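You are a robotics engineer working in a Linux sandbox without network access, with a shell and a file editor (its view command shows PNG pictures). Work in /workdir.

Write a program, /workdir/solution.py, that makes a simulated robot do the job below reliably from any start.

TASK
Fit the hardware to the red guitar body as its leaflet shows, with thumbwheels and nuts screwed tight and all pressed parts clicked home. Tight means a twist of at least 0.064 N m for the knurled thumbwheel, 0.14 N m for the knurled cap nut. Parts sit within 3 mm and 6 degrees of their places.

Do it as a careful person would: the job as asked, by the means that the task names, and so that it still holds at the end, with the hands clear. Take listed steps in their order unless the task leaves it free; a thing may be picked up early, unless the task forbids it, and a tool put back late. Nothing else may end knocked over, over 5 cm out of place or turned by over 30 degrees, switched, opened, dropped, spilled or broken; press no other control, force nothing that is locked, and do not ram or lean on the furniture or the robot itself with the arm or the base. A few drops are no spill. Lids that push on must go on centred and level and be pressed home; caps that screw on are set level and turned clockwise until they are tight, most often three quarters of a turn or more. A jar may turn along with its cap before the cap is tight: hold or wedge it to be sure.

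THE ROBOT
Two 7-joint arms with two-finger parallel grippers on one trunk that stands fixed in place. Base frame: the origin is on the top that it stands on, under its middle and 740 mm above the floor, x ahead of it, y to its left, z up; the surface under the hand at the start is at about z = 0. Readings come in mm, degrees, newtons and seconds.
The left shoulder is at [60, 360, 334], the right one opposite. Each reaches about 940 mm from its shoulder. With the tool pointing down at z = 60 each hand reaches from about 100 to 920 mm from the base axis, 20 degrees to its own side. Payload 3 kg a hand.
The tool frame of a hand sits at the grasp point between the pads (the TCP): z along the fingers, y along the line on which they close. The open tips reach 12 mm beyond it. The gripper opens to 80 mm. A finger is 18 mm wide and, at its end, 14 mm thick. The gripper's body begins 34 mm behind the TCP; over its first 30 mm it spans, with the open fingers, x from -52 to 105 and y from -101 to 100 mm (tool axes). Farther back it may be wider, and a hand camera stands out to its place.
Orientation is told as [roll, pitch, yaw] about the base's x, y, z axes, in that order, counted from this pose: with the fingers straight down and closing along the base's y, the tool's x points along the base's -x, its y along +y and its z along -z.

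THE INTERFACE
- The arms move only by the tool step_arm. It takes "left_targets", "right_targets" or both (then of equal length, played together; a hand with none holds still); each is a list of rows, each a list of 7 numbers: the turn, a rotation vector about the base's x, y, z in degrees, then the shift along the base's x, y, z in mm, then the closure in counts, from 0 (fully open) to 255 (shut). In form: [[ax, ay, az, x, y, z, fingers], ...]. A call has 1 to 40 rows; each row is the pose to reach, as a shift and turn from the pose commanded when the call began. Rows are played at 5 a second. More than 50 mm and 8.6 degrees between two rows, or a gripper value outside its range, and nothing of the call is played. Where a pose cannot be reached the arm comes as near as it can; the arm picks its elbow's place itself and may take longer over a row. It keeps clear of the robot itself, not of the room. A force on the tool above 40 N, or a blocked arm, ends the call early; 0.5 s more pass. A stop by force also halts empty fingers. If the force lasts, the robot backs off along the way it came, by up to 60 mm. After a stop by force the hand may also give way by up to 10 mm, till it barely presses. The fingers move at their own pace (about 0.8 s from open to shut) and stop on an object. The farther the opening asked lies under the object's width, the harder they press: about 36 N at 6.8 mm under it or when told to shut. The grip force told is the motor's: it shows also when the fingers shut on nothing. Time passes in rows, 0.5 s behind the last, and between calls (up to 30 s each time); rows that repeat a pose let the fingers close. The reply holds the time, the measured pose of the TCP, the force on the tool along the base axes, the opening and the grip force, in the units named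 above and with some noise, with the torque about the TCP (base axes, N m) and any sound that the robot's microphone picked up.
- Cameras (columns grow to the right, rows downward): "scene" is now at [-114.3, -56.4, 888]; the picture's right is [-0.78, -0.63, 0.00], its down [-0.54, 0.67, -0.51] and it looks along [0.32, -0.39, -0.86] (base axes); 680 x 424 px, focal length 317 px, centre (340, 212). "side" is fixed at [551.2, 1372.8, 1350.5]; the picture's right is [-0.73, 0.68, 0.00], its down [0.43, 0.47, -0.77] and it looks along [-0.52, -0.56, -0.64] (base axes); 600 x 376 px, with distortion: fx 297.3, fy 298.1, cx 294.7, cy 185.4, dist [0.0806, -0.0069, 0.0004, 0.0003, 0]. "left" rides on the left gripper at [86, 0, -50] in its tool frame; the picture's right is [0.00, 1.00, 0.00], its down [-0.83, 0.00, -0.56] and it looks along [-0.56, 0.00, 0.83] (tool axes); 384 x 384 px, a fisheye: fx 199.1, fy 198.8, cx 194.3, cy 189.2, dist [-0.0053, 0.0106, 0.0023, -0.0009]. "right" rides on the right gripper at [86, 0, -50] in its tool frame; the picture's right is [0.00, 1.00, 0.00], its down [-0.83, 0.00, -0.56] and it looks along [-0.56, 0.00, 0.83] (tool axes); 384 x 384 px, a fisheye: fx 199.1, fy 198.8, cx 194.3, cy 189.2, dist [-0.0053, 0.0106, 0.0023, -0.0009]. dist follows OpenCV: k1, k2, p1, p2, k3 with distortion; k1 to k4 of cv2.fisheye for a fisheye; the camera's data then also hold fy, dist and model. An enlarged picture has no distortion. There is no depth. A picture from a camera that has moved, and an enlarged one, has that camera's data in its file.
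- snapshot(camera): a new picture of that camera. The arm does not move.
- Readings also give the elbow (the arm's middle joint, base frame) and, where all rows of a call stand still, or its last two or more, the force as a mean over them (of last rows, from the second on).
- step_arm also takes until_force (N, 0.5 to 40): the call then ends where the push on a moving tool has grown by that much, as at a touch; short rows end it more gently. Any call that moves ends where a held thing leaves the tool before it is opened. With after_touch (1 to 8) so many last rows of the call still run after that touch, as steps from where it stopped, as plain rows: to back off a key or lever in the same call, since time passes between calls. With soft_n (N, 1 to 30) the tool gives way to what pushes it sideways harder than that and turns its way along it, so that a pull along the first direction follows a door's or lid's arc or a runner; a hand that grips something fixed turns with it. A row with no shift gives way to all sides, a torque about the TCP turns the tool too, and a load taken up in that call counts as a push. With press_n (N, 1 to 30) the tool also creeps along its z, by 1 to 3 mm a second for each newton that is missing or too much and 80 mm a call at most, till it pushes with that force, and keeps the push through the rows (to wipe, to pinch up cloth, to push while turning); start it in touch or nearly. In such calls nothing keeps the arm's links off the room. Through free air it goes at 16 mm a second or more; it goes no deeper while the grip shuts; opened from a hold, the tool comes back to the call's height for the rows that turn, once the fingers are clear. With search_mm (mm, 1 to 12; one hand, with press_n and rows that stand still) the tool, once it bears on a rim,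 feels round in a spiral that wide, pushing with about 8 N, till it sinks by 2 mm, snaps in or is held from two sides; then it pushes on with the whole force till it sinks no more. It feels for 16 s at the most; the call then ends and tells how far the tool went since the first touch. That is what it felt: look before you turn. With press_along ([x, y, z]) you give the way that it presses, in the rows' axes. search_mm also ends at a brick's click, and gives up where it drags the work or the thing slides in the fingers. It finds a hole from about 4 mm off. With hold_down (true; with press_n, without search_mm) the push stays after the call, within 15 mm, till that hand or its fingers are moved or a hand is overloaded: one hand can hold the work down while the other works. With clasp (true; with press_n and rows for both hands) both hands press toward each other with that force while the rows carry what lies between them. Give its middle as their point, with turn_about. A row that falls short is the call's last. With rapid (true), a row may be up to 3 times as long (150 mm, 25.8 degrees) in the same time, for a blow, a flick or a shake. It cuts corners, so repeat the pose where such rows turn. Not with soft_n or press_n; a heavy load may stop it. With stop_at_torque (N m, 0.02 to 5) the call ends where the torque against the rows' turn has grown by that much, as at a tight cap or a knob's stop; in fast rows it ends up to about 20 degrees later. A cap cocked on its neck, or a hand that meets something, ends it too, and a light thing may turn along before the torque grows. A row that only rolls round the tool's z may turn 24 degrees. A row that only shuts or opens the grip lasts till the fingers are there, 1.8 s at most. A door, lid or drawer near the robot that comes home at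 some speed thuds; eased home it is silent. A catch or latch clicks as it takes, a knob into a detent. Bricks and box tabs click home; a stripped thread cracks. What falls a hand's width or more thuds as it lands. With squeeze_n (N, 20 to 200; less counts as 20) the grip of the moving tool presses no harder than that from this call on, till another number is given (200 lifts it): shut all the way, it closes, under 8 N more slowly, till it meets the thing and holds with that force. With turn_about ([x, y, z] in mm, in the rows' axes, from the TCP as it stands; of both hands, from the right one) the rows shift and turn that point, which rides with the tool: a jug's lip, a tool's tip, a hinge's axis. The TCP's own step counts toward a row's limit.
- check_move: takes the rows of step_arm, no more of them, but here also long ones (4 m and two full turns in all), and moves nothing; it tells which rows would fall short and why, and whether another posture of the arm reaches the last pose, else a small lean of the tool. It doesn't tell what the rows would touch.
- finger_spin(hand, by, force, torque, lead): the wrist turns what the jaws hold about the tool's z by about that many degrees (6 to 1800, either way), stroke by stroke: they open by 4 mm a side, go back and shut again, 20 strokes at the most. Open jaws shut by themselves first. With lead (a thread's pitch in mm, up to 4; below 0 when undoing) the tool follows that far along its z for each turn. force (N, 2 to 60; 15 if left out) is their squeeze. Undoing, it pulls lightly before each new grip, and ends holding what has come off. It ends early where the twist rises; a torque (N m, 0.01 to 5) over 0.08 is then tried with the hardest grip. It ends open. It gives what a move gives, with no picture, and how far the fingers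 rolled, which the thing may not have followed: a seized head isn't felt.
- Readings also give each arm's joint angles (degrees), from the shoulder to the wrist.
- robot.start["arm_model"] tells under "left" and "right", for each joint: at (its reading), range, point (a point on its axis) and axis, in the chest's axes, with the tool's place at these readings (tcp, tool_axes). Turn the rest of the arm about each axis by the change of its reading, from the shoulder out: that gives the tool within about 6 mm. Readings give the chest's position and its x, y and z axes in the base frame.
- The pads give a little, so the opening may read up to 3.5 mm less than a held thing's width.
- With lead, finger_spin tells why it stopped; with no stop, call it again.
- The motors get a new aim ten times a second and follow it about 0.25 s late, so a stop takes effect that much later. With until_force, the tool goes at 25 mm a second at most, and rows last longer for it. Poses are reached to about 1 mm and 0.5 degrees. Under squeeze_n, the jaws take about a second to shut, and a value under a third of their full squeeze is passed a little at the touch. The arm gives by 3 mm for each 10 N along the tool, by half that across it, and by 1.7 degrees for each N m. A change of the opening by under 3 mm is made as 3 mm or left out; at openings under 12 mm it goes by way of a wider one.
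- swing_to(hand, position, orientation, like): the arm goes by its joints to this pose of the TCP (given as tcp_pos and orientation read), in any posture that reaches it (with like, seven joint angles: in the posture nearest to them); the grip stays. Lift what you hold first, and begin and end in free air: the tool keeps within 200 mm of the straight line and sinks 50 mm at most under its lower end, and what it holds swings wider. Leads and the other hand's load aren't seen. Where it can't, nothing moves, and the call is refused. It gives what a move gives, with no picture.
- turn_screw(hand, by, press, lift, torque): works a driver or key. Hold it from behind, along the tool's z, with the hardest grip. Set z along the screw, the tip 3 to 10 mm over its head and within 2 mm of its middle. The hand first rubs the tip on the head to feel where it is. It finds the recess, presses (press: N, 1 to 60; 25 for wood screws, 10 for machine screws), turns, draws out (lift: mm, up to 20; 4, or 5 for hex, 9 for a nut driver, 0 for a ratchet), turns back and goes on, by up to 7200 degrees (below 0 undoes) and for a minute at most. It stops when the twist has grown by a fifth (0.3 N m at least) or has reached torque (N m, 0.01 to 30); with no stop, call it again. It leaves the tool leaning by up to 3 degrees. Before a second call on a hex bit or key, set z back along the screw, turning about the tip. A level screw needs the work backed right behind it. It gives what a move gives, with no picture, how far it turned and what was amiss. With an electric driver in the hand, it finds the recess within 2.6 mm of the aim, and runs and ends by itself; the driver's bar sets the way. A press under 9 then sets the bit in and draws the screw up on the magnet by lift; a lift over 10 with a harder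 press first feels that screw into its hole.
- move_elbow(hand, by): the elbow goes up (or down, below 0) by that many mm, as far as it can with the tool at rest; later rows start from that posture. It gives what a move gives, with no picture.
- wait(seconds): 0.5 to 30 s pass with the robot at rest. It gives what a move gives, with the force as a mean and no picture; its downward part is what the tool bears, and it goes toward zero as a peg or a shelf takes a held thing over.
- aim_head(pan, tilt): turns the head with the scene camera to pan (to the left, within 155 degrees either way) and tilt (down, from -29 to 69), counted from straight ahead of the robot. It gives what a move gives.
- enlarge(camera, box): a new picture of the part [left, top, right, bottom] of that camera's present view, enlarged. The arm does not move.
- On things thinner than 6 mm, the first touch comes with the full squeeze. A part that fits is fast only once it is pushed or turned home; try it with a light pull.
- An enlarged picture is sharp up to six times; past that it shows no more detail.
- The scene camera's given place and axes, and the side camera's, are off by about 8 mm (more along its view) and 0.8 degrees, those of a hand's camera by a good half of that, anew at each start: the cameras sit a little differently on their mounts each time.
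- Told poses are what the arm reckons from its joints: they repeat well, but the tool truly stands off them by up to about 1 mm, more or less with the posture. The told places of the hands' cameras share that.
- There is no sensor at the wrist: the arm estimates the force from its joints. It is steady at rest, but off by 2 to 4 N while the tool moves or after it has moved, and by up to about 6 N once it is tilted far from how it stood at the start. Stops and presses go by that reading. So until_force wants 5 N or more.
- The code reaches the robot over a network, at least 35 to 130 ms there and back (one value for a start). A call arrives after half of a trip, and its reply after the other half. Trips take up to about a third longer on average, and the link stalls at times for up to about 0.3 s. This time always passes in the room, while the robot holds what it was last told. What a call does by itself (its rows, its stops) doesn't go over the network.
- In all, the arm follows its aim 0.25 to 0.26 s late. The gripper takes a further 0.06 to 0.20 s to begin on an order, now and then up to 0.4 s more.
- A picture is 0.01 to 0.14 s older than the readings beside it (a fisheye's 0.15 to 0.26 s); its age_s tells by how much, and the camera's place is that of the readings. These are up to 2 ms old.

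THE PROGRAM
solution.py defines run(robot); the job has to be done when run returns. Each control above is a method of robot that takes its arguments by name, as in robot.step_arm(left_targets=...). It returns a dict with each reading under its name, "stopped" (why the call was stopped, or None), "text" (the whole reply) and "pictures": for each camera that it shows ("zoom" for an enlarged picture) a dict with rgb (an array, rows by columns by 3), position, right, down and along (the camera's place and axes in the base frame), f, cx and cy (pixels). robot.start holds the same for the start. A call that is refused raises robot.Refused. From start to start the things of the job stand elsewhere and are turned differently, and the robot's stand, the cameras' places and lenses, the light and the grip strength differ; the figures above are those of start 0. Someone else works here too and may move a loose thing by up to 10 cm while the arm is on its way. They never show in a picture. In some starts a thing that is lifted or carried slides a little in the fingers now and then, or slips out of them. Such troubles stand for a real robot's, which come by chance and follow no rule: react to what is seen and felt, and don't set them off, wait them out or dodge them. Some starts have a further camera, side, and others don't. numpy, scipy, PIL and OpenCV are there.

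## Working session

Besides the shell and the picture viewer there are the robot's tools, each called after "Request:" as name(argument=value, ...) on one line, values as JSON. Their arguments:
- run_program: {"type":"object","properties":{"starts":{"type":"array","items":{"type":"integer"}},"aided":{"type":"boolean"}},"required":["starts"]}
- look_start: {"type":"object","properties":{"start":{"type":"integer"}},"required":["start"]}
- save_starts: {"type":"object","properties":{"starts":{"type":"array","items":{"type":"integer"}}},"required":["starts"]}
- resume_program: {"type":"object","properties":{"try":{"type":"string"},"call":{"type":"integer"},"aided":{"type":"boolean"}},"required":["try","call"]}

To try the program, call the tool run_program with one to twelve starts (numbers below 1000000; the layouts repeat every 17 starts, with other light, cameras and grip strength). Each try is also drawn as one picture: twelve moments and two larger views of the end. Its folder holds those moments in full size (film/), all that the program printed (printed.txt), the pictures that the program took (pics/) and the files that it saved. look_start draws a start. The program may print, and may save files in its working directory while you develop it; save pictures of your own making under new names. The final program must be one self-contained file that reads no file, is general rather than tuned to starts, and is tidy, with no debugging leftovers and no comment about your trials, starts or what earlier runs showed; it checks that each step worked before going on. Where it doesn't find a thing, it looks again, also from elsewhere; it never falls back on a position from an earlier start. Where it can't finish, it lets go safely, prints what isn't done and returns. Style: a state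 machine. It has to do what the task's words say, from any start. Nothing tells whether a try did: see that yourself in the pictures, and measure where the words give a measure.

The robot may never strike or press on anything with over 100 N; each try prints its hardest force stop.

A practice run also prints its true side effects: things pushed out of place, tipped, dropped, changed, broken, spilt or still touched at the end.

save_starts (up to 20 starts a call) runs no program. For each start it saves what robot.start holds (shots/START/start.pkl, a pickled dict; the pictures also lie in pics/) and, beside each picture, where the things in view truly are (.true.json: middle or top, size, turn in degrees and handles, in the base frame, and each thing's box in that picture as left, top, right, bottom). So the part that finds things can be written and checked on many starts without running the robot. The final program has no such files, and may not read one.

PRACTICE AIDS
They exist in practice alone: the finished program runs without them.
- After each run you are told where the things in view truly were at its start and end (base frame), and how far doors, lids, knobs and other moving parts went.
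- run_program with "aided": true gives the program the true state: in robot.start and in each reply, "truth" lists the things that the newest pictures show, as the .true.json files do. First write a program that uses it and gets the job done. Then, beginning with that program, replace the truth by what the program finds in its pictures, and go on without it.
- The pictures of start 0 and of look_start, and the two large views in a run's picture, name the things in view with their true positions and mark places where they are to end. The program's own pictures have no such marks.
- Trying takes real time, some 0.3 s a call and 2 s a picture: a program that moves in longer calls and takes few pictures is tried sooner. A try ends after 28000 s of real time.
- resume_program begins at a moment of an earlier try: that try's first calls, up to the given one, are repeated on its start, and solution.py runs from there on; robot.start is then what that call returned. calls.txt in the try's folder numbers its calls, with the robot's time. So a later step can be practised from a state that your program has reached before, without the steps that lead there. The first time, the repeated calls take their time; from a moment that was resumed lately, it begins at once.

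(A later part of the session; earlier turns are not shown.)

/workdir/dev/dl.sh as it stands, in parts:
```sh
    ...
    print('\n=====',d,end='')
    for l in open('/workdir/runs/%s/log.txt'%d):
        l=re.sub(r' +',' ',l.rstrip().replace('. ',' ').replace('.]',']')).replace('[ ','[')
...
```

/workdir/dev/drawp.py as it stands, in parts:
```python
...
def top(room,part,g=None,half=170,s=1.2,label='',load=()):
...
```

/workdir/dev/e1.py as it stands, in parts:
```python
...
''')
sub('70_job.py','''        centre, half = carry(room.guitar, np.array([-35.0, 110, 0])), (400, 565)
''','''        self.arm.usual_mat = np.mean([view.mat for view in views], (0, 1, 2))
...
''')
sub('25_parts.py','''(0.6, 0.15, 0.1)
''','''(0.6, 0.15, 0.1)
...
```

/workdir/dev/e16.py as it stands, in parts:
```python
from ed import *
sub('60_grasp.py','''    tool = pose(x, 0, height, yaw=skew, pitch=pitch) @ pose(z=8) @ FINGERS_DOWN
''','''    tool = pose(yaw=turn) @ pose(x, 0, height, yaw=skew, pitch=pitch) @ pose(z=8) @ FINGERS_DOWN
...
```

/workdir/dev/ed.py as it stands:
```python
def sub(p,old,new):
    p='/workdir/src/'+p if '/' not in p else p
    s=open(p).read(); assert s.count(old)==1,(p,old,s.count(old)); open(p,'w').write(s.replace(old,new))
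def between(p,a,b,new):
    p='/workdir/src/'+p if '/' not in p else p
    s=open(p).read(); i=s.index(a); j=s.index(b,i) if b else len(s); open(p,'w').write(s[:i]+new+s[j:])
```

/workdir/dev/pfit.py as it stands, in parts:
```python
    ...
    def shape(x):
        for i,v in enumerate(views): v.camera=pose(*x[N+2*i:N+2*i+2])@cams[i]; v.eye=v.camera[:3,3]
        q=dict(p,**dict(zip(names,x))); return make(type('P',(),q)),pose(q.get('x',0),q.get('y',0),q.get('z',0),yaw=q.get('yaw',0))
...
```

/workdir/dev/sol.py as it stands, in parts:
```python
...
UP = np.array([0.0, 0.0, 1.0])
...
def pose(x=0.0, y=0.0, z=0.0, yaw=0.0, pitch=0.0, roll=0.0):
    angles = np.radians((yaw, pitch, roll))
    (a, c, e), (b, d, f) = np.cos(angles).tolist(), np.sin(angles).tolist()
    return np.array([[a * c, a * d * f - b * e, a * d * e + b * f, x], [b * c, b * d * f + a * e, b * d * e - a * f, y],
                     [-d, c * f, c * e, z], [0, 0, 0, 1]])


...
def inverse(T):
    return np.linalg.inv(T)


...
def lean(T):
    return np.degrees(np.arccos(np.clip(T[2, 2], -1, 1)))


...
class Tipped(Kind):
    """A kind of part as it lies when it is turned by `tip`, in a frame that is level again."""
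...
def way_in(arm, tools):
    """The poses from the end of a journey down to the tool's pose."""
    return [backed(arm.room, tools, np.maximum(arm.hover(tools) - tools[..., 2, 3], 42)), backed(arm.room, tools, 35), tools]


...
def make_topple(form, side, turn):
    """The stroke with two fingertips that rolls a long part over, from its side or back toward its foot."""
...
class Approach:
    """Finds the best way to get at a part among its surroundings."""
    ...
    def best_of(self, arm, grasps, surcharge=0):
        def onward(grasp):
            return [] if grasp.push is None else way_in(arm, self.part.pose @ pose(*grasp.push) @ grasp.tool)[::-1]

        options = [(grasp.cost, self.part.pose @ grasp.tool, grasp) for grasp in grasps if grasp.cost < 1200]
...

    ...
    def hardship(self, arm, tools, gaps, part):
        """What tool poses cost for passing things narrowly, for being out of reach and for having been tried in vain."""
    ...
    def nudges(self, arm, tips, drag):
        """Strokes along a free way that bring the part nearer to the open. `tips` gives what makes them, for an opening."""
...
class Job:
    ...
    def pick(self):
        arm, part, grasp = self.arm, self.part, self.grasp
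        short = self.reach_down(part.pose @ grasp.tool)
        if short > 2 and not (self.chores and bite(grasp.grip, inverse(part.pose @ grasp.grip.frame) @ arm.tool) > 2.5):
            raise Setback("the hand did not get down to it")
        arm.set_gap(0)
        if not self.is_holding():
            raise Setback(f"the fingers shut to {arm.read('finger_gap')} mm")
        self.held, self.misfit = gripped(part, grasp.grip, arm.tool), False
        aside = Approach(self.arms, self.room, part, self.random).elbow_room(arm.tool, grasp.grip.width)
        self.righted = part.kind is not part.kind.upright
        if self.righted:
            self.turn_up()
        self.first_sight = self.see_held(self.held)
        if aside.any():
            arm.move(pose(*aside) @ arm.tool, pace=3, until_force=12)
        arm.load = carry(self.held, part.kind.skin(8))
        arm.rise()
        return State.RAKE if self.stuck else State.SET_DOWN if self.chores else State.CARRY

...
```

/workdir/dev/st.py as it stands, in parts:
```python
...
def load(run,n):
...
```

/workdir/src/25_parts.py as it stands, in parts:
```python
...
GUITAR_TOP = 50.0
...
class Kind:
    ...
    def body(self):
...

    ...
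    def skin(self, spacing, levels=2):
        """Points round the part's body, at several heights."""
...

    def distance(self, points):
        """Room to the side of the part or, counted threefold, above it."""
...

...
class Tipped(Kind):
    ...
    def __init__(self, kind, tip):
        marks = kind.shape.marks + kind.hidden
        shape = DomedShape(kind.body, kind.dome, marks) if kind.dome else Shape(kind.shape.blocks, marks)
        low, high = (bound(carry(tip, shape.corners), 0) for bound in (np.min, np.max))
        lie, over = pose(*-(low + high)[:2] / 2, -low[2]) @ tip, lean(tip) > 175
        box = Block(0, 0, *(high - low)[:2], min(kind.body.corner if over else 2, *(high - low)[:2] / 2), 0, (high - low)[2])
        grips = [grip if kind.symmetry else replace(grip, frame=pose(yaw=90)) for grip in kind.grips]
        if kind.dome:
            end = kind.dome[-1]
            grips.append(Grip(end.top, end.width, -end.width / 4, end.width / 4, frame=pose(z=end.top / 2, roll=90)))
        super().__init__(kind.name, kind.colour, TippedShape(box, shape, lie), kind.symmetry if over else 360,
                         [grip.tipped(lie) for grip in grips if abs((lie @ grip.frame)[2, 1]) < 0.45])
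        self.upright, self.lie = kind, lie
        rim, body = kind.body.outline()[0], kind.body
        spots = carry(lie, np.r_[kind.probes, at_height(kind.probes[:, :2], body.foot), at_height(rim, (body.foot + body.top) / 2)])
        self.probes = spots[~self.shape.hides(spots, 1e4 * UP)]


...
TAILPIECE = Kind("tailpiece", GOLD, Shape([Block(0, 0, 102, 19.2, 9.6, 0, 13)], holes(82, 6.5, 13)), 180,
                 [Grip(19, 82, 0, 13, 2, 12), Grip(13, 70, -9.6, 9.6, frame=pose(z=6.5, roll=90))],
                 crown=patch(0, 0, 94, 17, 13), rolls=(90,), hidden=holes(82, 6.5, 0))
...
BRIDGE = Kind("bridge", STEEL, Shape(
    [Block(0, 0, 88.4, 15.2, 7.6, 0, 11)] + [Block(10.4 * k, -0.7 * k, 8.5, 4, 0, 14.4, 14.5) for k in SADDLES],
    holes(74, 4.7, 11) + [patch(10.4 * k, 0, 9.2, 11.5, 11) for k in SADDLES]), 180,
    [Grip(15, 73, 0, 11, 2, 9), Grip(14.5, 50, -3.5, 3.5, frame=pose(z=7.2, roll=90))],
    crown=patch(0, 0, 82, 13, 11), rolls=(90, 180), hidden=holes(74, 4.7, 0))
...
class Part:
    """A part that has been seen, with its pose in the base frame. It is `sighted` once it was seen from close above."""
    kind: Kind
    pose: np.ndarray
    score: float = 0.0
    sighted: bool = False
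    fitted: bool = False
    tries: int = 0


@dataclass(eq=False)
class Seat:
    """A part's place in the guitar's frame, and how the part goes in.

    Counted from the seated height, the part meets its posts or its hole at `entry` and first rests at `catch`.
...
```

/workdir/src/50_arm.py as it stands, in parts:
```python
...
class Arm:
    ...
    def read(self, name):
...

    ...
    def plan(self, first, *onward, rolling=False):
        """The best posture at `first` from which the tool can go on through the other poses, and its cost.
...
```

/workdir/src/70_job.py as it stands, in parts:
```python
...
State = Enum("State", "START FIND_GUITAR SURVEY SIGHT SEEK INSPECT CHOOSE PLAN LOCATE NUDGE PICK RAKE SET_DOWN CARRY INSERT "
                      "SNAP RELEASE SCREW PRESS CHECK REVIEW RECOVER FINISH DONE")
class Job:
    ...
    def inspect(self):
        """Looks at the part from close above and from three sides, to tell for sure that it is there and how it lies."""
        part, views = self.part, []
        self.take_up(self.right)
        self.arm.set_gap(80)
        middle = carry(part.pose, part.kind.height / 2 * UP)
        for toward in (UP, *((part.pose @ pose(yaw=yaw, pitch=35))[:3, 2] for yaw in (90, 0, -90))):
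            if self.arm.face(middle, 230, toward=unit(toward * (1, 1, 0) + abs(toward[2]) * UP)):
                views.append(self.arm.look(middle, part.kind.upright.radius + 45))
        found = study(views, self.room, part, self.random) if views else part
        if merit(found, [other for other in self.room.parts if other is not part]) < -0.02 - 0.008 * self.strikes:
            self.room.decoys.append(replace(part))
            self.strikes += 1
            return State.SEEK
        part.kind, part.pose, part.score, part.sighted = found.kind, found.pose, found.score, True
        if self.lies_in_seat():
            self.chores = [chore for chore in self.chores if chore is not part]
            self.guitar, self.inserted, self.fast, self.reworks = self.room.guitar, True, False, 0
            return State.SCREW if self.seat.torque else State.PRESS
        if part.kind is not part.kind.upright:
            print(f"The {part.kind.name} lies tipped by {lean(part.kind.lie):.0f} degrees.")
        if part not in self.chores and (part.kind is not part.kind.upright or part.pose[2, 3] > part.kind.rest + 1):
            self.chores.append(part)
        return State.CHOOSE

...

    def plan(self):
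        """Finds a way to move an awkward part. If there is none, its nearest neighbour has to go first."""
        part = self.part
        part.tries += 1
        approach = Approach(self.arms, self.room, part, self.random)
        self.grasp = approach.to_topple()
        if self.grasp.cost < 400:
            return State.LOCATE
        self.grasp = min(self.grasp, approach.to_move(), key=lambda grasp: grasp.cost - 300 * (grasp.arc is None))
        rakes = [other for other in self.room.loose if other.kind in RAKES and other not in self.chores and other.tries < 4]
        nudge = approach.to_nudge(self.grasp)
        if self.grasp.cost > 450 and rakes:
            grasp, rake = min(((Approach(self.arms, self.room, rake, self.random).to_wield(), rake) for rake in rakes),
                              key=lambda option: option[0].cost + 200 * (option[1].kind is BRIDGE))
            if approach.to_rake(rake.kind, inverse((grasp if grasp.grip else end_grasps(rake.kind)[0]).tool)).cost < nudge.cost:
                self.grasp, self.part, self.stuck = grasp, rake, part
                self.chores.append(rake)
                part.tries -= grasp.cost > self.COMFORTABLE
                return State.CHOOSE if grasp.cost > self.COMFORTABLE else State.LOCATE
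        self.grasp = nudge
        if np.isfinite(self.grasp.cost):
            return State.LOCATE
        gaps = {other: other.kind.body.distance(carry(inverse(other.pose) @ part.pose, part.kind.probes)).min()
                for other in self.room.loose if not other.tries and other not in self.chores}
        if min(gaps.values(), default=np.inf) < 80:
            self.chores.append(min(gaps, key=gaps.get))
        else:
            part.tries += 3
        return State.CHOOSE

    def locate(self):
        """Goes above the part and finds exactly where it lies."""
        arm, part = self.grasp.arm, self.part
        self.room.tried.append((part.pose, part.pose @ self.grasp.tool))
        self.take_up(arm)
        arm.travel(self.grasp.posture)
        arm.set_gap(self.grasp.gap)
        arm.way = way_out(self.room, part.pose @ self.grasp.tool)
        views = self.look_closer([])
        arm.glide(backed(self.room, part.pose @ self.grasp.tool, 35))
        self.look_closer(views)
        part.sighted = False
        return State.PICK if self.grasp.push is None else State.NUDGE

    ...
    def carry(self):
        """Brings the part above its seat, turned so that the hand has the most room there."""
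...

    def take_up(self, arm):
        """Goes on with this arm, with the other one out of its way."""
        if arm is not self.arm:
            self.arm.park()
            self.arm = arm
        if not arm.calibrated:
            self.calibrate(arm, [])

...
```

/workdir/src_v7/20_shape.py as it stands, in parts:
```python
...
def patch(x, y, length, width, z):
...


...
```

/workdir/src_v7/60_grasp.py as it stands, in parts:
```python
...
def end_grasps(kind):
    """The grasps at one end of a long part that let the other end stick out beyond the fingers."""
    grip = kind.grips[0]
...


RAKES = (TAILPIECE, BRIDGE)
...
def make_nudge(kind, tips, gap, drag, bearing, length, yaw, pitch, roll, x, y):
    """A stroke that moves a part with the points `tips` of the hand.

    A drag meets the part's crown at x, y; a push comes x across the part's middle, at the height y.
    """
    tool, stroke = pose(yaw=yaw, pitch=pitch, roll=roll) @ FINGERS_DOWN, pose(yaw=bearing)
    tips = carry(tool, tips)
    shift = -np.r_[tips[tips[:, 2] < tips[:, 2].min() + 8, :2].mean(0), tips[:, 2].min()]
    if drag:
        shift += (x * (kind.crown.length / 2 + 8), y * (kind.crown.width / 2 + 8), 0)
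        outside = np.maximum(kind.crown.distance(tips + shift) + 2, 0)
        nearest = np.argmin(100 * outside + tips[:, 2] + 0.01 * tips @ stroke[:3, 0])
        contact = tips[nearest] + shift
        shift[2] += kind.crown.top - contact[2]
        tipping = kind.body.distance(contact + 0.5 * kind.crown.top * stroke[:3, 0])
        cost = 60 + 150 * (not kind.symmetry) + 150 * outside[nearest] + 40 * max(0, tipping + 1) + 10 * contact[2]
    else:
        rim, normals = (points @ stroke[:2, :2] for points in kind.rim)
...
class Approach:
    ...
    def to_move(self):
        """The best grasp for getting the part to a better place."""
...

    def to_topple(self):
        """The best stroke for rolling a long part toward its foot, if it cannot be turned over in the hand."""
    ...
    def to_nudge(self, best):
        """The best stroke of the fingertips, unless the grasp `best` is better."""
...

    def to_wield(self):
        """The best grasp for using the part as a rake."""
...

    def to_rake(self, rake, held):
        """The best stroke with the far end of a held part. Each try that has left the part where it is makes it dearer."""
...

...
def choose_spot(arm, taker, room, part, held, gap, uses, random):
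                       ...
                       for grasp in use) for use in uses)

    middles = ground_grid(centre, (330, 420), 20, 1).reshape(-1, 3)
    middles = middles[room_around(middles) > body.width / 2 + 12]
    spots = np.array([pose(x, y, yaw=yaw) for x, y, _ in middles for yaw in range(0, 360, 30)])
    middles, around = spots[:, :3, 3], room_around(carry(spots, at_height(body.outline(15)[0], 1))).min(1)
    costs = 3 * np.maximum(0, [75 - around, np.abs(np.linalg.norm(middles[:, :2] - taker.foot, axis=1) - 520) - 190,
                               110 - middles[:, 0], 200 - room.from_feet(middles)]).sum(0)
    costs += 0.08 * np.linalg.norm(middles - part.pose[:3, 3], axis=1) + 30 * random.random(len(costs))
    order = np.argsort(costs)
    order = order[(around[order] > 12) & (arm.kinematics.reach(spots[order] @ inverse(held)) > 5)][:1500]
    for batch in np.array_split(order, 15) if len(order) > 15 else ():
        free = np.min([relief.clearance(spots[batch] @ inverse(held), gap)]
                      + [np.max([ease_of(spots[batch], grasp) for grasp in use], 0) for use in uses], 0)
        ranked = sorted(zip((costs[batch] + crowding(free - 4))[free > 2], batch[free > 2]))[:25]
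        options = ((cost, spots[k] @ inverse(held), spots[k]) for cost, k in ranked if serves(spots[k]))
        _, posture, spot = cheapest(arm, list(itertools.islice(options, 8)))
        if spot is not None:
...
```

```bash
cd /workdir; cat > dev/t56.py <<'E'
# geometry of all picks of round parts with small bite: outcome
from st import *
import os
rows=[]
for d in sorted(glob.glob('/workdir/runs/03[789]_start*')+glob.glob('/workdir/runs/040_start*')):
    log=open(d+'/log.txt').read().split('\n')
    for i,l in enumerate(log):
        if 'fingers shut to' in l or 'did not get down' in l:
            loc=next(x for x in log[i::-1] if '] LOCATE' in x)
            print(d[-3:],re.sub(r' +',' ',re.sub(r' q\[.*','',loc)),'|',l[-30:])
E
python3 dev/t56.py; grep -n "" runs/040_start418/tap.txt | sed -n '/^[0-9]*:48[3-9] /p;/^[0-9]*:49[0-1] /p;/^[0-9]*:57[6-9] /p;/^[0-9]*:58[0-4] /p' | cut -c1-200; cat > dev/t57.py <<'E'
from t47 import *
job=load('040_start410',604); part=job.chores[0]; part.kind=Tipped(part.kind.upright,pose(*-part.kind.lie[:3,3])@part.kind.lie); a=Approach(job.arms,job.room,part,job.random)
form=part.kind; print(form.lie.round(2), form in form.upright.forms)
for side in (1,-1):
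  for turn in (0,180):
    s=make_topple(form,side,turn); T=part.pose@s.tool
    print(side,turn,side*form.lie[2,1]>-0.1,s.push.round(),T[:3,3].round(),a.hardship(job.right,T[None],np.array([58]),None),job.right.plan(*way_in(job.right,T))[1])
E
python3 dev/t57.py
```

```text
204  [250 349s cpu39] LOCATE battery at [ 189. -374. 0.] left c295 relay tilt10 | y): the fingers shut to 0.0 mm
206  [872 1406s cpu393] LOCATE bridge at [ 115. -473. 0.] right c802 drag[60. 18. -0.] tilt50 | he hand did not get down to it
206  [1016 1770s cpu435] LOCATE thumbwheel at [ 390. -422. 0.] right c80 square tilt0 | he hand did not get down to it
206  [1042 1797s cpu436] LOCATE thumbwheel at [ 390. -422. 0.] right c84 square tilt0 | he hand did not get down to it
206  [1063 1824s cpu437] LOCATE thumbwheel at [ 390. -422. 0.] right c131 square tilt0 | he hand did not get down to it
206  [1084 1851s cpu437] LOCATE thumbwheel at [ 390. -422. 0.] right c185 square tilt0 | he hand did not get down to it
206  [1110 1877s cpu438] LOCATE thumbwheel at [ 390. -422. 0.] right c191 square tilt0 | he hand did not get down to it
206  [1136 1904s cpu438] LOCATE thumbwheel at [ 390. -422. 0.] right c302 square tilt0 | he hand did not get down to it
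206  [1235 2054s cpu463] LOCATE thumbwheel at [ 390. -422. 0.] right c130 relay tilt20 | he hand did not get down to it
206  [1256 2077s cpu465] LOCATE thumbwheel at [ 390. -422. 0.] right c137 relay tilt20 | he hand did not get down to it
206  [2162 3790s cpu813] LOCATE cap nut at [267. 134. 0.] right c44 square tilt0 | ): the fingers shut to 20.2 mm
208  [288 417s cpu43] LOCATE tailpiece at [ 216. -759. 0.] right c60 wield tilt52 | he hand did not get down to it
208  [339 494s cpu55] LOCATE tailpiece at [ 220. -747. 0.] right c42 wield tilt52 | he hand did not get down to it
209  [469 721s cpu99] LOCATE knob at [ 256. -477. 0.] right c140 relay tilt32 | b): the fingers shut to 0.0 mm
210  [608 908s cpu165] LOCATE cap nut at [ 513. -252. 0.] right c1283 push[ 9. -0. -0.] tilt12 | he hand did not get down to it
210  [1236 1872s cpu384] LOCATE gold pickup at [ 160. -240. 0.] left c193 relay tilt1 | he hand did not get down to it
211  [574 791s cpu74] LOCATE thumbwheel at [ 421. -421. 55.] right c16 relay tilt0 | l): the fingers shut to 0.0 mm
211  [1999 3317s cpu161] LOCATE output jack at [ 371. -671. 0.] right c39 square tilt0 | he hand did not get down to it
217  [974 1627s cpu171] LOCATE output jack at [ 623. -782. 7.] right c82 relay tilt0 | k): the fingers shut to 0.0 mm
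217  [1636 2862s cpu229] LOCATE battery at [378. 168. 0.] right c37 square tilt0 | he hand did not get down to it
217  [1659 2892s cpu230] LOCATE battery at [369. 169. 0.] right c35 square tilt0 | he hand did not get down to it
217  [1682 2918s cpu231] LOCATE battery at [369. 170. 0.] right c37 square tilt0 | he hand did not get down to it
220  [275 384s cpu38] LOCATE black pickup at [ 208. -410. 0.] left c347 relay tilt10 | ): the fingers shut to 77.4 mm
220  [483 737s cpu125] LOCATE knob at [ 401. -685. 0.] right c203 relay tilt0 | ): the fingers shut to 40.1 mm
220  [511 774s cpu128] LOCATE knob at [ 401. -685. 0.] right c270 relay tilt1 | ): the fingers shut to 40.0 mm
220  [539 812s cpu131] LOCATE knob at [ 402. -685. 0.] right c274 relay tilt24 | ): the fingers shut to 40.0 mm
220  [638 956s cpu162] LOCATE knob at [ 401. -684. 0.] right c372 relay tilt6 | ): the fingers shut to 40.1 mm
220  [661 992s cpu165] LOCATE knob at [ 402. -685. 0.] right c334 relay tilt26 | ): the fingers shut to 40.0 mm
220  [689 1030s cpu169] LOCATE knob at [ 401. -684. 0.] right c411 relay tilt14 | ): the fingers shut to 39.6 mm
220  [712 1064s cpu172] LOCATE knob at [ 401. -684. 0.] right c427 relay tilt44 | ): the fingers shut to 39.4 mm
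220  [740 1102s cpu176] LOCATE tailpiece at [ 110. -818. 0.] right c96 wield tilt52 | he hand did not get down to it
220  [851 1292s cpu231] LOCATE knob at [ 402. -684. 0.] right c522 relay tilt2 | ): the fingers shut to 39.4 mm
220  [952 1458s cpu262] LOCATE tailpiece at [ 110. -837. 0.] right c66 wield tilt52 | he hand did not get down to it
220  [1019 1558s cpu285] LOCATE tailpiece at [ 111. -837. 0.] right c105 wield tilt52 | he hand did not get down to it
220  [1116 1721s cpu323] LOCATE knob at [ 407. -683. 0.] right c297 relay tilt0 | ): the fingers shut to 39.8 mm
220  [1142 1757s cpu326] LOCATE knob at [ 402. -686. 0.] right c438 relay tilt36 | ): the fingers shut to 39.8 mm
220  [1165 1793s cpu330] LOCATE tailpiece at [ 111. -837. 0.] right c200 wield tilt38 | he hand did not get down to it
220  [1281 1978s cpu397] LOCATE knob at [ 401. -684. 0.] right c573 relay tilt6 | ): the fingers shut to 39.8 mm
220  [1389 2159s cpu426] LOCATE tailpiece at [ 110. -837. 0.] right c234 wield tilt38 | he hand did not get down to it
220  [1631 2542s cpu535] LOCATE knob at [ 401. -684. 0.] right c577 relay tilt22 | ): the fingers shut to 39.8 mm
220  [1724 2679s cpu545] LOCATE tailpiece at [ 111. -817. 0.] right c221 wield tilt38 | he hand did not get down to it
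308  [294 477s cpu97] LOCATE knob at [ 269. -312. 43.] right c242 relay tilt36 | b): the fingers shut to 0.0 mm
308  [365 582s cpu126] LOCATE knob at [ 320. -583. 6.] right c197 relay tilt33 | b): the fingers shut to 0.0 mm
316  [834 1336s cpu275] LOCATE tailpiece at [227. 99. 0.] right c98 wield tilt48 | he hand did not get down to it
412  [388 519s cpu62] LOCATE cap nut at [ 172. -612. 0.] right c40 relay tilt9 | t): the fingers shut to 0.0 mm
414  [265 340s cpu33] LOCATE gold pickup at [ 161. -240. 0.] left c185 relay tilt4 | he hand did not get down to it
418  [471 706s cpu146] LOCATE cap nut at [ 517. -270. 0.] right c354 relay tilt13 | t): the fingers shut to 0.0 mm
418  [562 824s cpu171] LOCATE cap nut at [ 515. -463. 0.] right c464 relay tilt9 | t): the fingers shut to 0.0 mm
420  [691 904s cpu66] LOCATE switch cap at [ 423. -413. 22.] right c-247 relay tilt24 | he hand did not get down to it
420  [735 964s cpu71] LOCATE switch cap at [ 423. -413. 22.] right c-151 relay tilt36 | he hand did not get down to it
420  [780 1032s cpu76] LOCATE switch cap at [ 423. -413. 22.] right c-131 relay tilt37 | he hand did not get down to it
558:483 727s wait seconds=0.5 -> [519.5, -268.5, 62.2] F[-0.5, -0.9, -0.6] gap26.6 q[6, 19, 4, 150, -1, -3, -4] 
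559:484 enlarge camera=right box=[146, 159, 223, 236] 
561:485 728s step_arm right=1x[-0.2, 0.1, -0.1, 0.0, -0.1, -5.2, 170.0] -> [519.7, -268.8, 56.8] F[0.3, -0.8, -1.6] gap26.6 q[8, 20, 3, 150, -1, -3, -4] 
562:486 729s wait seconds=0.5 -> [519.6, -268.7, 56.8] F[0.4, -0.8, -1.5] gap26.6 q[8, 20, 3, 150, -1, -3, -4] 
563:487 731s step_arm right=3x[0.2, -0.1, 0.0, -0.1, 0.1, -29.8, 170.0] until_force=10 -> [519.4, -268.4, 28.7] F[-2.2, -0.3, 1.0] gap26.6 q[8, 26, 3, 148, -1, -8, -4] 
564:488 732s wait seconds=0.5 -> [519.4, -268.4, 28.6] F[-2.3, -0.2, 2.6] gap26.6 q[8, 26, 3, 148, -1, -8, -4] 
565:489 733s step_arm right=1x[0, 0, 0, 0, 0, 0, 255] -> [519.7, -268.6, 29.0] F[-1.4, -0.8, 3.3] gap0.0 q[8, 26, 2, 148, -1, -8, -4] 
567:490 734s wait seconds=0.5 -> [519.7, -268.6, 29.0] F[-1.1, -0.7, 3.3] gap0.0 q[8, 26, 2, 148, -1, -8, -4] 
568:491 735s step_arm right=1x[0, 0, 0, 0, 0, 0, 170] -> [519.6, -268.8, 29.1] F[-0.7, -1.0, -0.9] gap27.0 q[8, 26, 3, 148, -1, -8, -4] 
667:576 856s wait seconds=0.5 -> [520.5, -491.9, 50.0] F[-0.9, -2.4, -3.1] gap79.8 q[-21, 22, 4, 146, 0, 2, -188] 
668:577 856s step_arm right=1x[-0.2, 0.2, 0.0, -0.2, -0.4, 0.5, 0.0] -> [520.5, -491.8, 49.9] F[-1.5, -1.8, -3.9] gap79.8 q[-20, 22, 4, 146, 0, 3, -188] 
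669:578 857s wait seconds=0.5 -> [520.7, -491.9, 50.0] F[-1.3, -1.5, -3.9] gap79.8 q[-20, 22, 3, 146, 0, 3, -188] 
670:579 858s step_arm right=1x[-0.1, -0.4, 0.0, -0.4, -0.4, 0.5, 0.0] -> [520.1, -492.7, 51.4] F[-0.5, -1.5, -3.8] gap79.8 q[-20, 22, 3, 146, 0, 3, -188] 
671:580 860s step_arm right=4x[0.2, -0.0, 0.1, 0.2, 0.4, -30.9, 0.0] until_force=10 -> [520.1, -492.3, 19.9] F[-1.4, -1.8, -1.6] gap79.8 q[-20, 28, 3, 144, -1, -1, -187] 
672:581 861s wait seconds=0.5 -> [520.0, -492.5, 20.1] F[-1.4, -1.6, -1.8] gap79.8 q[-20, 27, 3, 144, -1, -1, -187] 
673:582 862s step_arm right=1x[0, 0, 0, 0, 0, 0, 255] -> [520.1, -492.4, 20.1] F[-1.2, -1.5, -1.8] gap0.0 q[-20, 27, 3, 144, -1, -1, -187] 
675:583 863s wait seconds=0.5 -> [520.1, -492.4, 20.1] F[-1.5, -1.7, -1.8] gap0.0 q[-20, 27, 3, 144, -1, -1, -187] 
676:584 865s step_arm right=1x[0, 0, 0, 0, 0, 0, 0] -> [520.1, -492.4, 20.0] F[-1.2, -1.5, -1.7] gap79.4 q[-20, 27, 3, 144, -1, -1, -187] 
[[ 1.   -0.    0.   -0.02]
 [-0.   -0.73 -0.68  6.96]
 [ 0.    0.68 -0.73 23.38]
 [ 0.    0.    0.    1.  ]] False
1 0 True [ 0. 45.  0.] [218. 237.  35.] [136394.63] 133.31654854452114
1 180 True [ 0. 45.  0.] [218. 237.  35.] [0.] 63.77982347428489
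-1 0 False [  0. -27.  -0.] [238. 216.  35.] [0.] 132.86925180797547
-1 180 False [  0. -27.  -0.] [238. 216.  35.] [0.] 60.90786362137482
```

```bash
cd /workdir; grep -n "== SCREW" -A14 runs/037_start205/tap.txt | head -24 | cut -c1-220; grep -B3 -A3 "twist" runs/037_start205/tap.txt | head -16 | cut -c1-260; head -5 runs/037_start205/calls.txt | cut -c1-200; python3 - <<'E'
import re,collections
for r in ('205','209','216'):
    t=collections.Counter(); last=None
    for l in open('/workdir/runs/037_start%s/log.txt'%r):
        m=re.match(r'  \[(\d+) (\d+)s cpu(\d+)\] (\w+)',l)
        if m:
            if last: t[last[1]]+=int(m[2])-last[0]
            last=(int(m[2]),m[4])
    print(r,last,t.most_common(9))
E
cat runs/037_start205/printed.txt runs/037_start216/printed.txt | tail -4
```

```text
494:== SCREW
495-429 582s wait seconds=0.5 -> [418.0, -539.9, 70.1] F[-1.3, -0.4, 0.8] gap28.6 q[-26, 11, 0, 155, 1, 14, -88] 
496-430 582s step_arm right=1x[-0.4, -0.0, 5.1, -0.1, -1.1, -2.0, 163.0] -> [418.4, -542.3, 68.1] F[-1.3, 0.2, -0.7] gap28.6 q[-27, 11, 0, 155, -1, 14, -91] 
497-431 583s wait seconds=0.5 -> [418.2, -542.4, 68.0] F[-1.6, 0.6, -0.4] gap28.6 q[-27, 11, 0, 155, -1, 14, -91] 
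498-432 584s step_arm right=1x[0.3, -0.0, 0.2, -0.3, 1.4, 0.1, 163.0] -> [417.7, -541.3, 68.1] F[-1.3, -0.7, -0.7] gap28.6 q[-28, 11, 1, 155, 0, 14, -92] 
499-433 585s wait seconds=0.5 -> [417.9, -541.1, 68.2] F[-1.3, -0.7, -0.6] gap28.6 q[-28, 11, 1, 155, 0, 14, -92] 
500-434 593s finger_spin by=96 force=30 lead=0.8 torque=0.1 -> [417.1, -540.0, 67.6] F[-2.8, -0.9, -0.3] gap30.9 q[-8, 12, -16, 155, 14, 14, -6] fingers rolled: 96.0 / strokes: 2
501-435 594s wait seconds=0.5 -> [417.1, -540.0, 67.6] F[-2.9, -0.9, -0.2] gap30.9 q[-8, 12, -16, 155, 14, 14, -6] 
502-436 597s step_arm right=13x[-0.3, 0.2, 86.9, 0.8, -1.0, 0.5, 163.0] -> [418.6, -540.7, 68.4] F[-3.1, -1.3, -0.3] gap27.9 q[-26, 11, -1, 155, 0, 14, -83] 
503-437 598s wait seconds=0.5 -> [418.6, -540.6, 68.5] F[-2.9, -1.4, -0.4] gap27.9 q[-26, 11, -1, 155, 0, 14, -83] 
504-438 599s step_arm right=1x[0.1, -0.1, 0.3, -0.7, -0.4, -0.4, 163.0] -> [418.0, -541.2, 68.6] F[-2.8, -1.2, 0.3] gap27.9 q[-26, 11, -1, 155, 0, 14, -83] 
505-439 600s wait seconds=0.5 -> [418.0, -541.3, 68.6] F[-2.7, -1.2, 0.2] gap27.9 q[-26, 11, -1, 155, 0, 14, -83] 
506-440 608s finger_spin by=96 force=30 lead=0.8 torque=0.1 -> [417.2, -539.5, 68.1] F[-0.5, -1.1, -1.6] gap29.8 q[-7, 12, -17, 155, 14, 14, 3] fingers rolled: 96.0 / strokes: 2
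507-441 609s wait seconds=0.5 -> [417.2, -539.6, 68.1] F[-0.5, -1.1, -1.5] gap29.8 q[-7, 12, -17, 155, 14, 14, 3] 
508-442 612s step_arm right=14x[-0.0, 0.1, 96.0, 0.7, -1.4, -0.0, 163.0] -> [418.2, -541.3, 67.9] F[-1.3, -1.4, -1.6] gap29.8 q[-27, 11, 0, 155, 0, 14, -84] 
--
697:== SCREW
698-622 967s wait seconds=0.5 -> [343.9, -540.6, 70.2] F[-2.6, -1.6, 0.0] gap28.8 q[-31, 4, -3, 166, -10, 9, -90] 
699-623 968s step_arm right=1x[1.6, -0.8, 3.4, -0.2, -0.5, -2.1, 163.0] -> [343.7, -540.8, 68.6] F[-2.3, -1.0, 0.4] gap28.8 q[-34, 5, 1, 166, -2, 9, -100] 
700-624 969s wait seconds=0.5 -> [343.6, -540.9, 68.6] F[-2.4, -1.0, 0.4] gap28.8 q[-34, 5, 1, 166, -2, 9, -100] 
701-625 976s finger_spin by=96 force=30 lead=0.8 torque=0.1 -> [343.4, -540.4, 68.4] F[-4.4, -1.9, 0.2] gap31.9 q[-20, 5, -11, 166, 7, 9, -10] fingers rolled: 96.0 / strokes: 2
702-626 978s wait seconds=0.5 -> [343.4, -540.4, 68.4] F[-4.4, -2.0, 0.2] gap31.9 q[-20, 5, -11, 166, 7, 9, -10] 
703-627 981s step_arm right=12x[-0.2, -0.2, 82.8, 0.3, -0.7, -0.3, 163.0] -> [343.9, -541.3, 68.2] F[-1.4, -1.3, -0.6] gap28.9 q[-33, 5, 0, 166, 0, 9, -88] 
704-628 982s wait seconds=0.5 -> [343.9, -541.3, 68.2] F[-1.3, -1.3, -0.7] gap28.9 q[-33, 5, 0, 166, 0, 9, -89] 
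495 781s wait seconds=0.5 -> [416.8, -539.6, 68.8] F[-1.6, -1.8, -1.4] gap30.6 q[-13, 11, -12, 155, 10, 14, 3] 
496 784s step_arm right=14x[-0.2, -0.0, 95.7, 1.1, -1.4, -0.7, 163.0] -> [418.1, -540.6, 67.8] F[-2.4, -0.9, -0.4] gap30.6 q[-32, 11, 5, 155, -4, 14, -83] 
497 785s wait seconds=0.5 -> [418.1, -540.5, 67.9] F[-2.2, -1.3, -0.3] gap30.6 q[-32, 11, 5, 155, -4, 14, -83] 
498 799s finger_spin by=96 force=30 lead=0.8 torque=0.1 -> [417.8, -540.1, 67.6] F[-1.1, -2.4, -1.6] gap30.6 q[-16, 11, -9, 155, 8, 14, -11] fingers rolled: 63.0 / strokes: 3 / stopped: the twist at the wrist rose to the torque asked for
== CHECK
499 800s step_arm right=3x[0.0, 0.0, 0.0, 0.0, 0.0, 35.0, 163.0] -> [417.4, -540.7, 103.0] F[-1.1, -1.8, -2.2] gap30.6 q[-14, 4, -12, 156, 3, 20, -7] 
500 802s step_arm right=1x[0, 0, 0, 0, 0, 0, 32] -> [417.4, -540.7, 102.8] F[-1.1, -1.6, -2.3] gap69.6 q[-14, 4, -12, 156, 3, 20, -7] 
--
692 1171s wait seconds=0.5 -> [343.1, -539.8, 67.7] F[-1.6, -1.7, 0.6] gap30.8 q[-16, 5, -14, 167, 9, 8, 2] 
693 1174s step_arm right=14x[-0.2, 0.1, 95.3, 0.6, -1.3, 0.4, 163.0] -> [343.5, -541.5, 68.3] F[0.2, -2.5, -1.1] gap30.8 q[-31, 5, -2, 166, 1, 9, -87] 
694 1176s wait seconds=0.5 -> [343.8, -541.6, 68.4] F[0.1, -2.5, -0.9] gap30.8 q[-31, 5, -2, 166, 1, 9, -87] 
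695 1190s finger_spin by=96 force=30 lead=0.8 torque=0.1 -> [344.3, -540.4, 68.1] F[-0.7, -1.0, 0.4] gap30.8 q[-28, 5, -4, 166, 2, 9, -70] fingers rolled: 42.0 / strokes: 2 / stopped: the twist at the wrist rose to the torque asked for
== CHECK
696 1191s step_arm right=3x[0.0, 0.0, 0.0, 0.0, 0.0, 35.0, 163.0] -> [343.5, -540.4, 103.2] F[-2.1, -2.8, -1.2] gap27.8 q[-28, -4, -5, 168, -2, 17, -67] 
697 1192s step_arm right=1x[0, 0, 0, 0, 0, 0, 32] -> [343.6, -540.4, 103.1] F[-2.0, -2.8, -1.1] gap70.0 q[-28, -4, -5, 168, -1, 17, -67] 
--
1 1.6 s step_arm
2 3.5 s swing_to
3 5.4 s swing_to
4 7.3 s swing_to
5 8.4 s wait
205 (2775, 'FINISH') [('SCREW', 1062), ('PICK', 327), ('LOCATE', 306), ('INSERT', 259), ('SURVEY', 203), ('CARRY', 191), ('CHECK', 108), ('SET_DOWN', 99), ('RELEASE', 53)]
209 (3070, 'FINISH') [('SCREW', 1131), ('LOCATE', 397), ('PICK', 335), ('INSERT', 283), ('STROKE', 186), ('CARRY', 136), ('CHECK', 109), ('SURVEY', 105), ('SET_DOWN', 98)]
216 (2832, 'FINISH') [('SCREW', 1084), ('PICK', 402), ('LOCATE', 333), ('INSERT', 266), ('SET_DOWN', 145), ('CARRY', 108), ('CHECK', 106), ('SURVEY', 101), ('SIGHT', 93)]
done 20/20, setbacks 7, 2782 s, real 3600, cpu 95
done 20/20, setbacks 0, 2839 s, real 3726, cpu 90
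```

```bash
cd /workdir/dev; cat > e2.py <<'E'
from ed import *
sub('70_job.py','< -0.02 - 0.008 * self.strikes:','< 0.04 - 0.008 * self.strikes:')
sub('25_parts.py','''        self.upright, self.lie = kind, lie
        rim, body''','''        self.upright, self.lie = kind, lie
        corners = carry(lie, shape.corners)
        ridge = corners[corners[:, 2] > box.top - 0.7, :2]
        self.crown = patch(*(ridge.min(0) + ridge.max(0)) / 2, *np.ptp(ridge, axis=0) + 3, box.top)
        rim, body''')
sub('60_grasp.py','''        shift += (x * (kind.crown.length / 2 + 8), y * (kind.crown.width / 2 + 8), 0)''',
'''        shift += (kind.crown.x + x * (kind.crown.length / 2 + 8), kind.crown.y + y * (kind.crown.width / 2 + 8), 0)''')
between('70_job.py','''    def plan(self):''','''    def locate(self):''','''    def plan(self):
        """Finds a way to move an awkward part. The longer that fails, the farther round it its neighbours have to go first."""
        part = self.part
        part.tries += 1
        approach = Approach(self.arms, self.room, part, self.random)
        self.grasp = approach.to_topple()
        if self.grasp.cost < 400:
            return State.LOCATE
        self.grasp = min(self.grasp, approach.to_move(), key=lambda grasp: grasp.cost - 300 * (grasp.arc is None))
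        gaps = {other: other.kind.body.distance(carry(inverse(other.pose) @ part.pose, part.kind.skin(4))).min()
                for other in self.room.loose if other.tries < (1 if other in self.chores else 8)}
        if self.grasp.cost > 450 and min(gaps.values(), default=np.inf) < min(25 + 12 * part.tries, 80):
            self.put_first(min(gaps, key=gaps.get))
            return State.CHOOSE
        rakes = [other for other in self.room.loose if other.kind in RAKES and other not in self.chores and other.tries < 6]
        nudge = approach.to_nudge(self.grasp)
        if self.grasp.cost > 450 and rakes:
            grasp, rake = min(((Approach(self.arms, self.room, rake, self.random).to_wield(), rake) for rake in rakes),
                              key=lambda option: option[0].cost + 200 * (option[1].kind is BRIDGE))
            if approach.to_rake(rake.kind, inverse((grasp if grasp.grip else end_grasps(rake.kind)[0]).tool)).cost < nudge.cost:
                self.grasp, self.part, self.stuck = grasp, rake, part
                self.put_first(rake)
                part.tries -= grasp.cost > self.COMFORTABLE
                return State.CHOOSE if grasp.cost > self.COMFORTABLE else State.LOCATE
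        self.grasp = nudge
        part.tries += np.isinf(nudge.cost)
        return State.CHOOSE if np.isinf(nudge.cost) else State.LOCATE

''')
sub('70_job.py','''    def take_up(self, arm):''','''    def put_first(self, part):
        """Makes moving the part the next chore."""
        self.chores = [chore for chore in self.chores if chore is not part] + [part]

    def take_up(self, arm):''')
sub('60_grasp.py','''    costs += 0.08 * np.linalg.norm(middles - part.pose[:3, 3], axis=1) + 30 * random.random(len(costs))
''','''    way = np.linspace(middles, part.pose[:3, 3], 8)[:-1] * (1, 1, 0) + (GUITAR_TOP - 2) * UP
    costs += 0.08 * np.linalg.norm(middles - part.pose[:3, 3], axis=1) + 70 * (relief.distance(way) < 0).any(0)
    costs += 30 * random.random(len(costs))
''')
E
python3 e2.py; cd ..; grep -n "^def patch" -A4 src/20_shape.py; grep -n "^class Block" -A14 src/20_shape.py; grep -n "chores.append" src/70_job.py; python3 dev/build.py; cat > dev/t58.py <<'E'
from t47 import *
from drawp import top
ims=[]
for x in sys.argv[1:]:
    r,n=x.split('@'); job=load(r,int(n)); part=job.chores[0]
    if isinstance(part.kind,Tipped): part.kind=Tipped(part.kind.upright,pose(*-part.kind.lie[:3,3])@part.kind.lie)
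    job.chores=[part]; job.part=part; part.tries=0; job.room.tried=[]; t=time.process_time(); s=job.plan(); g=job.grasp
    lab='%s %s %s c%.0f %s'%(x[9:],s.name,job.chores[-1].kind.name,g.cost,'rake' if job.stuck else 'grasp' if g.push is None else 'drag' if g.drag else 'push')
    print(lab,None if g.push is None else (part.pose[:3,:3]@g.push).round(),'cpu%.0f'%(time.process_time()-t),part.kind.crown)
    ims.append(top(job.room,part,g if g.tool is not None and not job.stuck else None,half=100,s=1.6,label=lab))
while len(ims)%4: ims.append(ims[0]*0)
cv2.imwrite('pics/t51.png',np.vstack([np.hstack(ims[k:k+4]) for k in range(0,len(ims),4)]))
E
python3 dev/t58.py 040_start415@163 040_start415@309 040_start415@396 040_start416@532 040_start419@548 040_start421@302 040_start410@604 040_start418@562
```

```text
75:def patch(x, y, length, width, z):
76-    return Block(x, y, length, width, 0, z, z)
77-
78-
79-def at_height(points, z):
6:class Block:
7-    """An upright prism over a rectangle with rounded corners. With foot == top it is a flat outline."""
8-    x: float
9-    y: float
10-    length: float
11-    width: float
12-    corner: float
13-    foot: float
14-    top: float
15-
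16-    def outline(self, spacing=2.0):
17-        """Points round the block and their outward normals."""
18-        a, b, r = self.length / 2 - self.corner, self.width / 2 - self.corner, self.corner
19-        points, normals = [], []
20-        for quarter in range(4):
174:            self.chores.append(part)
200:        self.chores.append(self.part)
331:            self.chores.append(self.part)
441:        self.chores.append(part)
415@163 CHOOSE tailpiece cinf rake None cpu31 Block(x=np.float64(-1.287474767661469), y=np.float64(5.011209794442342), length=np.float64(8.189621817752682), width=np.float64(3.233844321944251), corner=0, foot=np.float64(26.647241759931827), top=np.float64(26.647241759931827))
415@309 CHOOSE cap nut cinf grasp None cpu3 Block(x=np.float64(-1.287474767661469), y=np.float64(5.011209794442342), length=np.float64(8.189621817752682), width=np.float64(3.233844321944251), corner=0, foot=np.float64(26.647241759931827), top=np.float64(26.647241759931827))
415@396 CHOOSE cap nut cinf grasp None cpu3 Block(x=np.float64(-0.49061406748362635), y=np.float64(3.0664229326250156), length=np.float64(9.475265537596345), width=np.float64(3.956234137296052), corner=0, foot=np.float64(28.89312686440305), top=np.float64(28.89312686440305))
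416@532 CHOOSE knob cinf grasp None cpu3 Block(x=np.float64(-50.57327238056548), y=np.float64(-17.596714908786055), length=np.float64(5.81809886607526), width=np.float64(10.706353211150617), corner=0, foot=np.float64(31.522597073569166), top=np.float64(31.522597073569166))
419@548 CHOOSE pickguard cinf grasp None cpu4 Block(x=np.float64(1.2398901450244848), y=np.float64(-3.2941740730333517), length=np.float64(7.990471353340006), width=np.float64(3.146558972717475), corner=0, foot=np.float64(30.343422348379946), top=np.float64(30.343422348379946))
421@302 LOCATE tailpiece c65 rake None cpu22 Block(x=np.float64(-0.48447475935385675), y=np.float64(2.75), length=np.float64(7.07499556533046), width=np.float64(15.5), corner=0, foot=np.float64(10.648476575392507), top=np.float64(10.648476575392507))
410@604 CHOOSE cap nut c1205 grasp None cpu5 Block(x=np.float64(-1.0193838131210562), y=np.float64(-1.2642022430430702), length=np.float64(120.97805731342993), width=np.float64(3.2536093516524005), corner=0, foot=np.float64(31.334486108779362), top=np.float64(31.334486108779362))
418@562 CHOOSE knob c471 grasp None cpu4 Block(x=np.float64(-0.7467353652436521), y=np.float64(0.8999999999999999), length=np.float64(6.009980654296555), width=np.float64(16.400000000000002), corner=0, foot=np.float64(17.33378774679637), top=np.float64(17.33378774679637))
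```

```bash
cd /workdir/dev; cat > e3.py <<'E'
from ed import *
sub('70_job.py','''                for other in self.room.loose if other.tries < (1 if other in self.chores else 8)}''','''                for other in self.room.loose if other.tries < (1 if other in self.chores else 8) and other.pose[2, 3] != other.kind.rest or 0}''')
sub('70_job.py','''                for other in self.room.loose if other.tries < (1 if other in self.chores else 8) and other.pose[2, 3] != other.kind.rest or 0}''','''                for other in self.room.loose if other.tries < (1 if other in self.chores else 8) and not other.on_its_stand}''')
sub('25_parts.py','''    tries: int = 0

''','''    tries: int = 0

    @property
    def on_its_stand(self):
        return self.kind.rest > 0 and abs(self.pose[2, 3] - self.kind.rest) < 1

''')
E
python3 e3.py; cd ..; python3 dev/build.py; cat > dev/t59.py <<'E'
from t47 import *
from drawp import top
ims=[]
for x in sys.argv[1:]:
    r,n=x.split('@'); job=load(r,int(n)); part=job.chores[0]
    if isinstance(part.kind,Tipped): part.kind=Tipped(part.kind.upright,pose(*-part.kind.lie[:3,3])@part.kind.lie)
    job.room.tried=[]; a=Approach(job.arms,job.room,part,job.random)
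    for drag in (False,True):
        g=a.best_of(job.right,a.nudges(job.right,fingertips,drag)); lab='%s %s c%.0f'%(x[9:],'drag' if drag else 'push',g.cost)
        print(lab,None if g.push is None else ((part.pose[:3,:3]@g.push).round(),(part.pose@g.tool)[:3,3].round(),round(180-lean(g.tool)),g.gap))
        ims.append(top(job.room,part,g if g.tool is not None else None,half=100,s=1.5,label=lab))
    g=a.to_rake(TAILPIECE,inverse(end_grasps(TAILPIECE)[0].tool)); print('  rake %.0f'%g.cost,None if g.push is None else (part.pose[:3,:3]@g.push).round())
while len(ims)%4: ims.append(ims[0]*0)
cv2.imwrite('pics/t51.png',np.vstack([np.hstack(ims[k:k+4]) for k in range(0,len(ims),4)]))
E
python3 dev/t59.py 040_start415@163 040_start419@548 040_start421@302 040_start415@309
```

```text
415@163 push c272 (array([-3., 37.,  0.]), array([ 526., -335.,   36.]), 15, 0)
415@163 drag c283 (array([-3., 32.,  0.]), array([ 525., -268.,   40.]), 14, np.float64(46.656241577340445))
  rake 215 [-4. 39.  0.]
419@548 push c125 (array([ 9., -8.,  0.]), array([357., 155.,  32.]), 9, 80)
419@548 drag c181 (array([ 5., -4.,  0.]), array([433., 144.,  44.]), 2, np.float64(55.37126759618282))
  rake 154 [ 7. -6.  0.]
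421@302 push cinf None
421@302 drag cinf None
  rake 479 [18.  1.  0.]
415@309 push c506 (array([-4., 15.,  0.]), array([ 506., -188.,   31.]), 14, 80)
415@309 drag c281 (array([-17.,  10.,   0.]), array([ 513., -163.,   33.]), 7, 80)
  rake 331 [ 2. 47.  0.]
```

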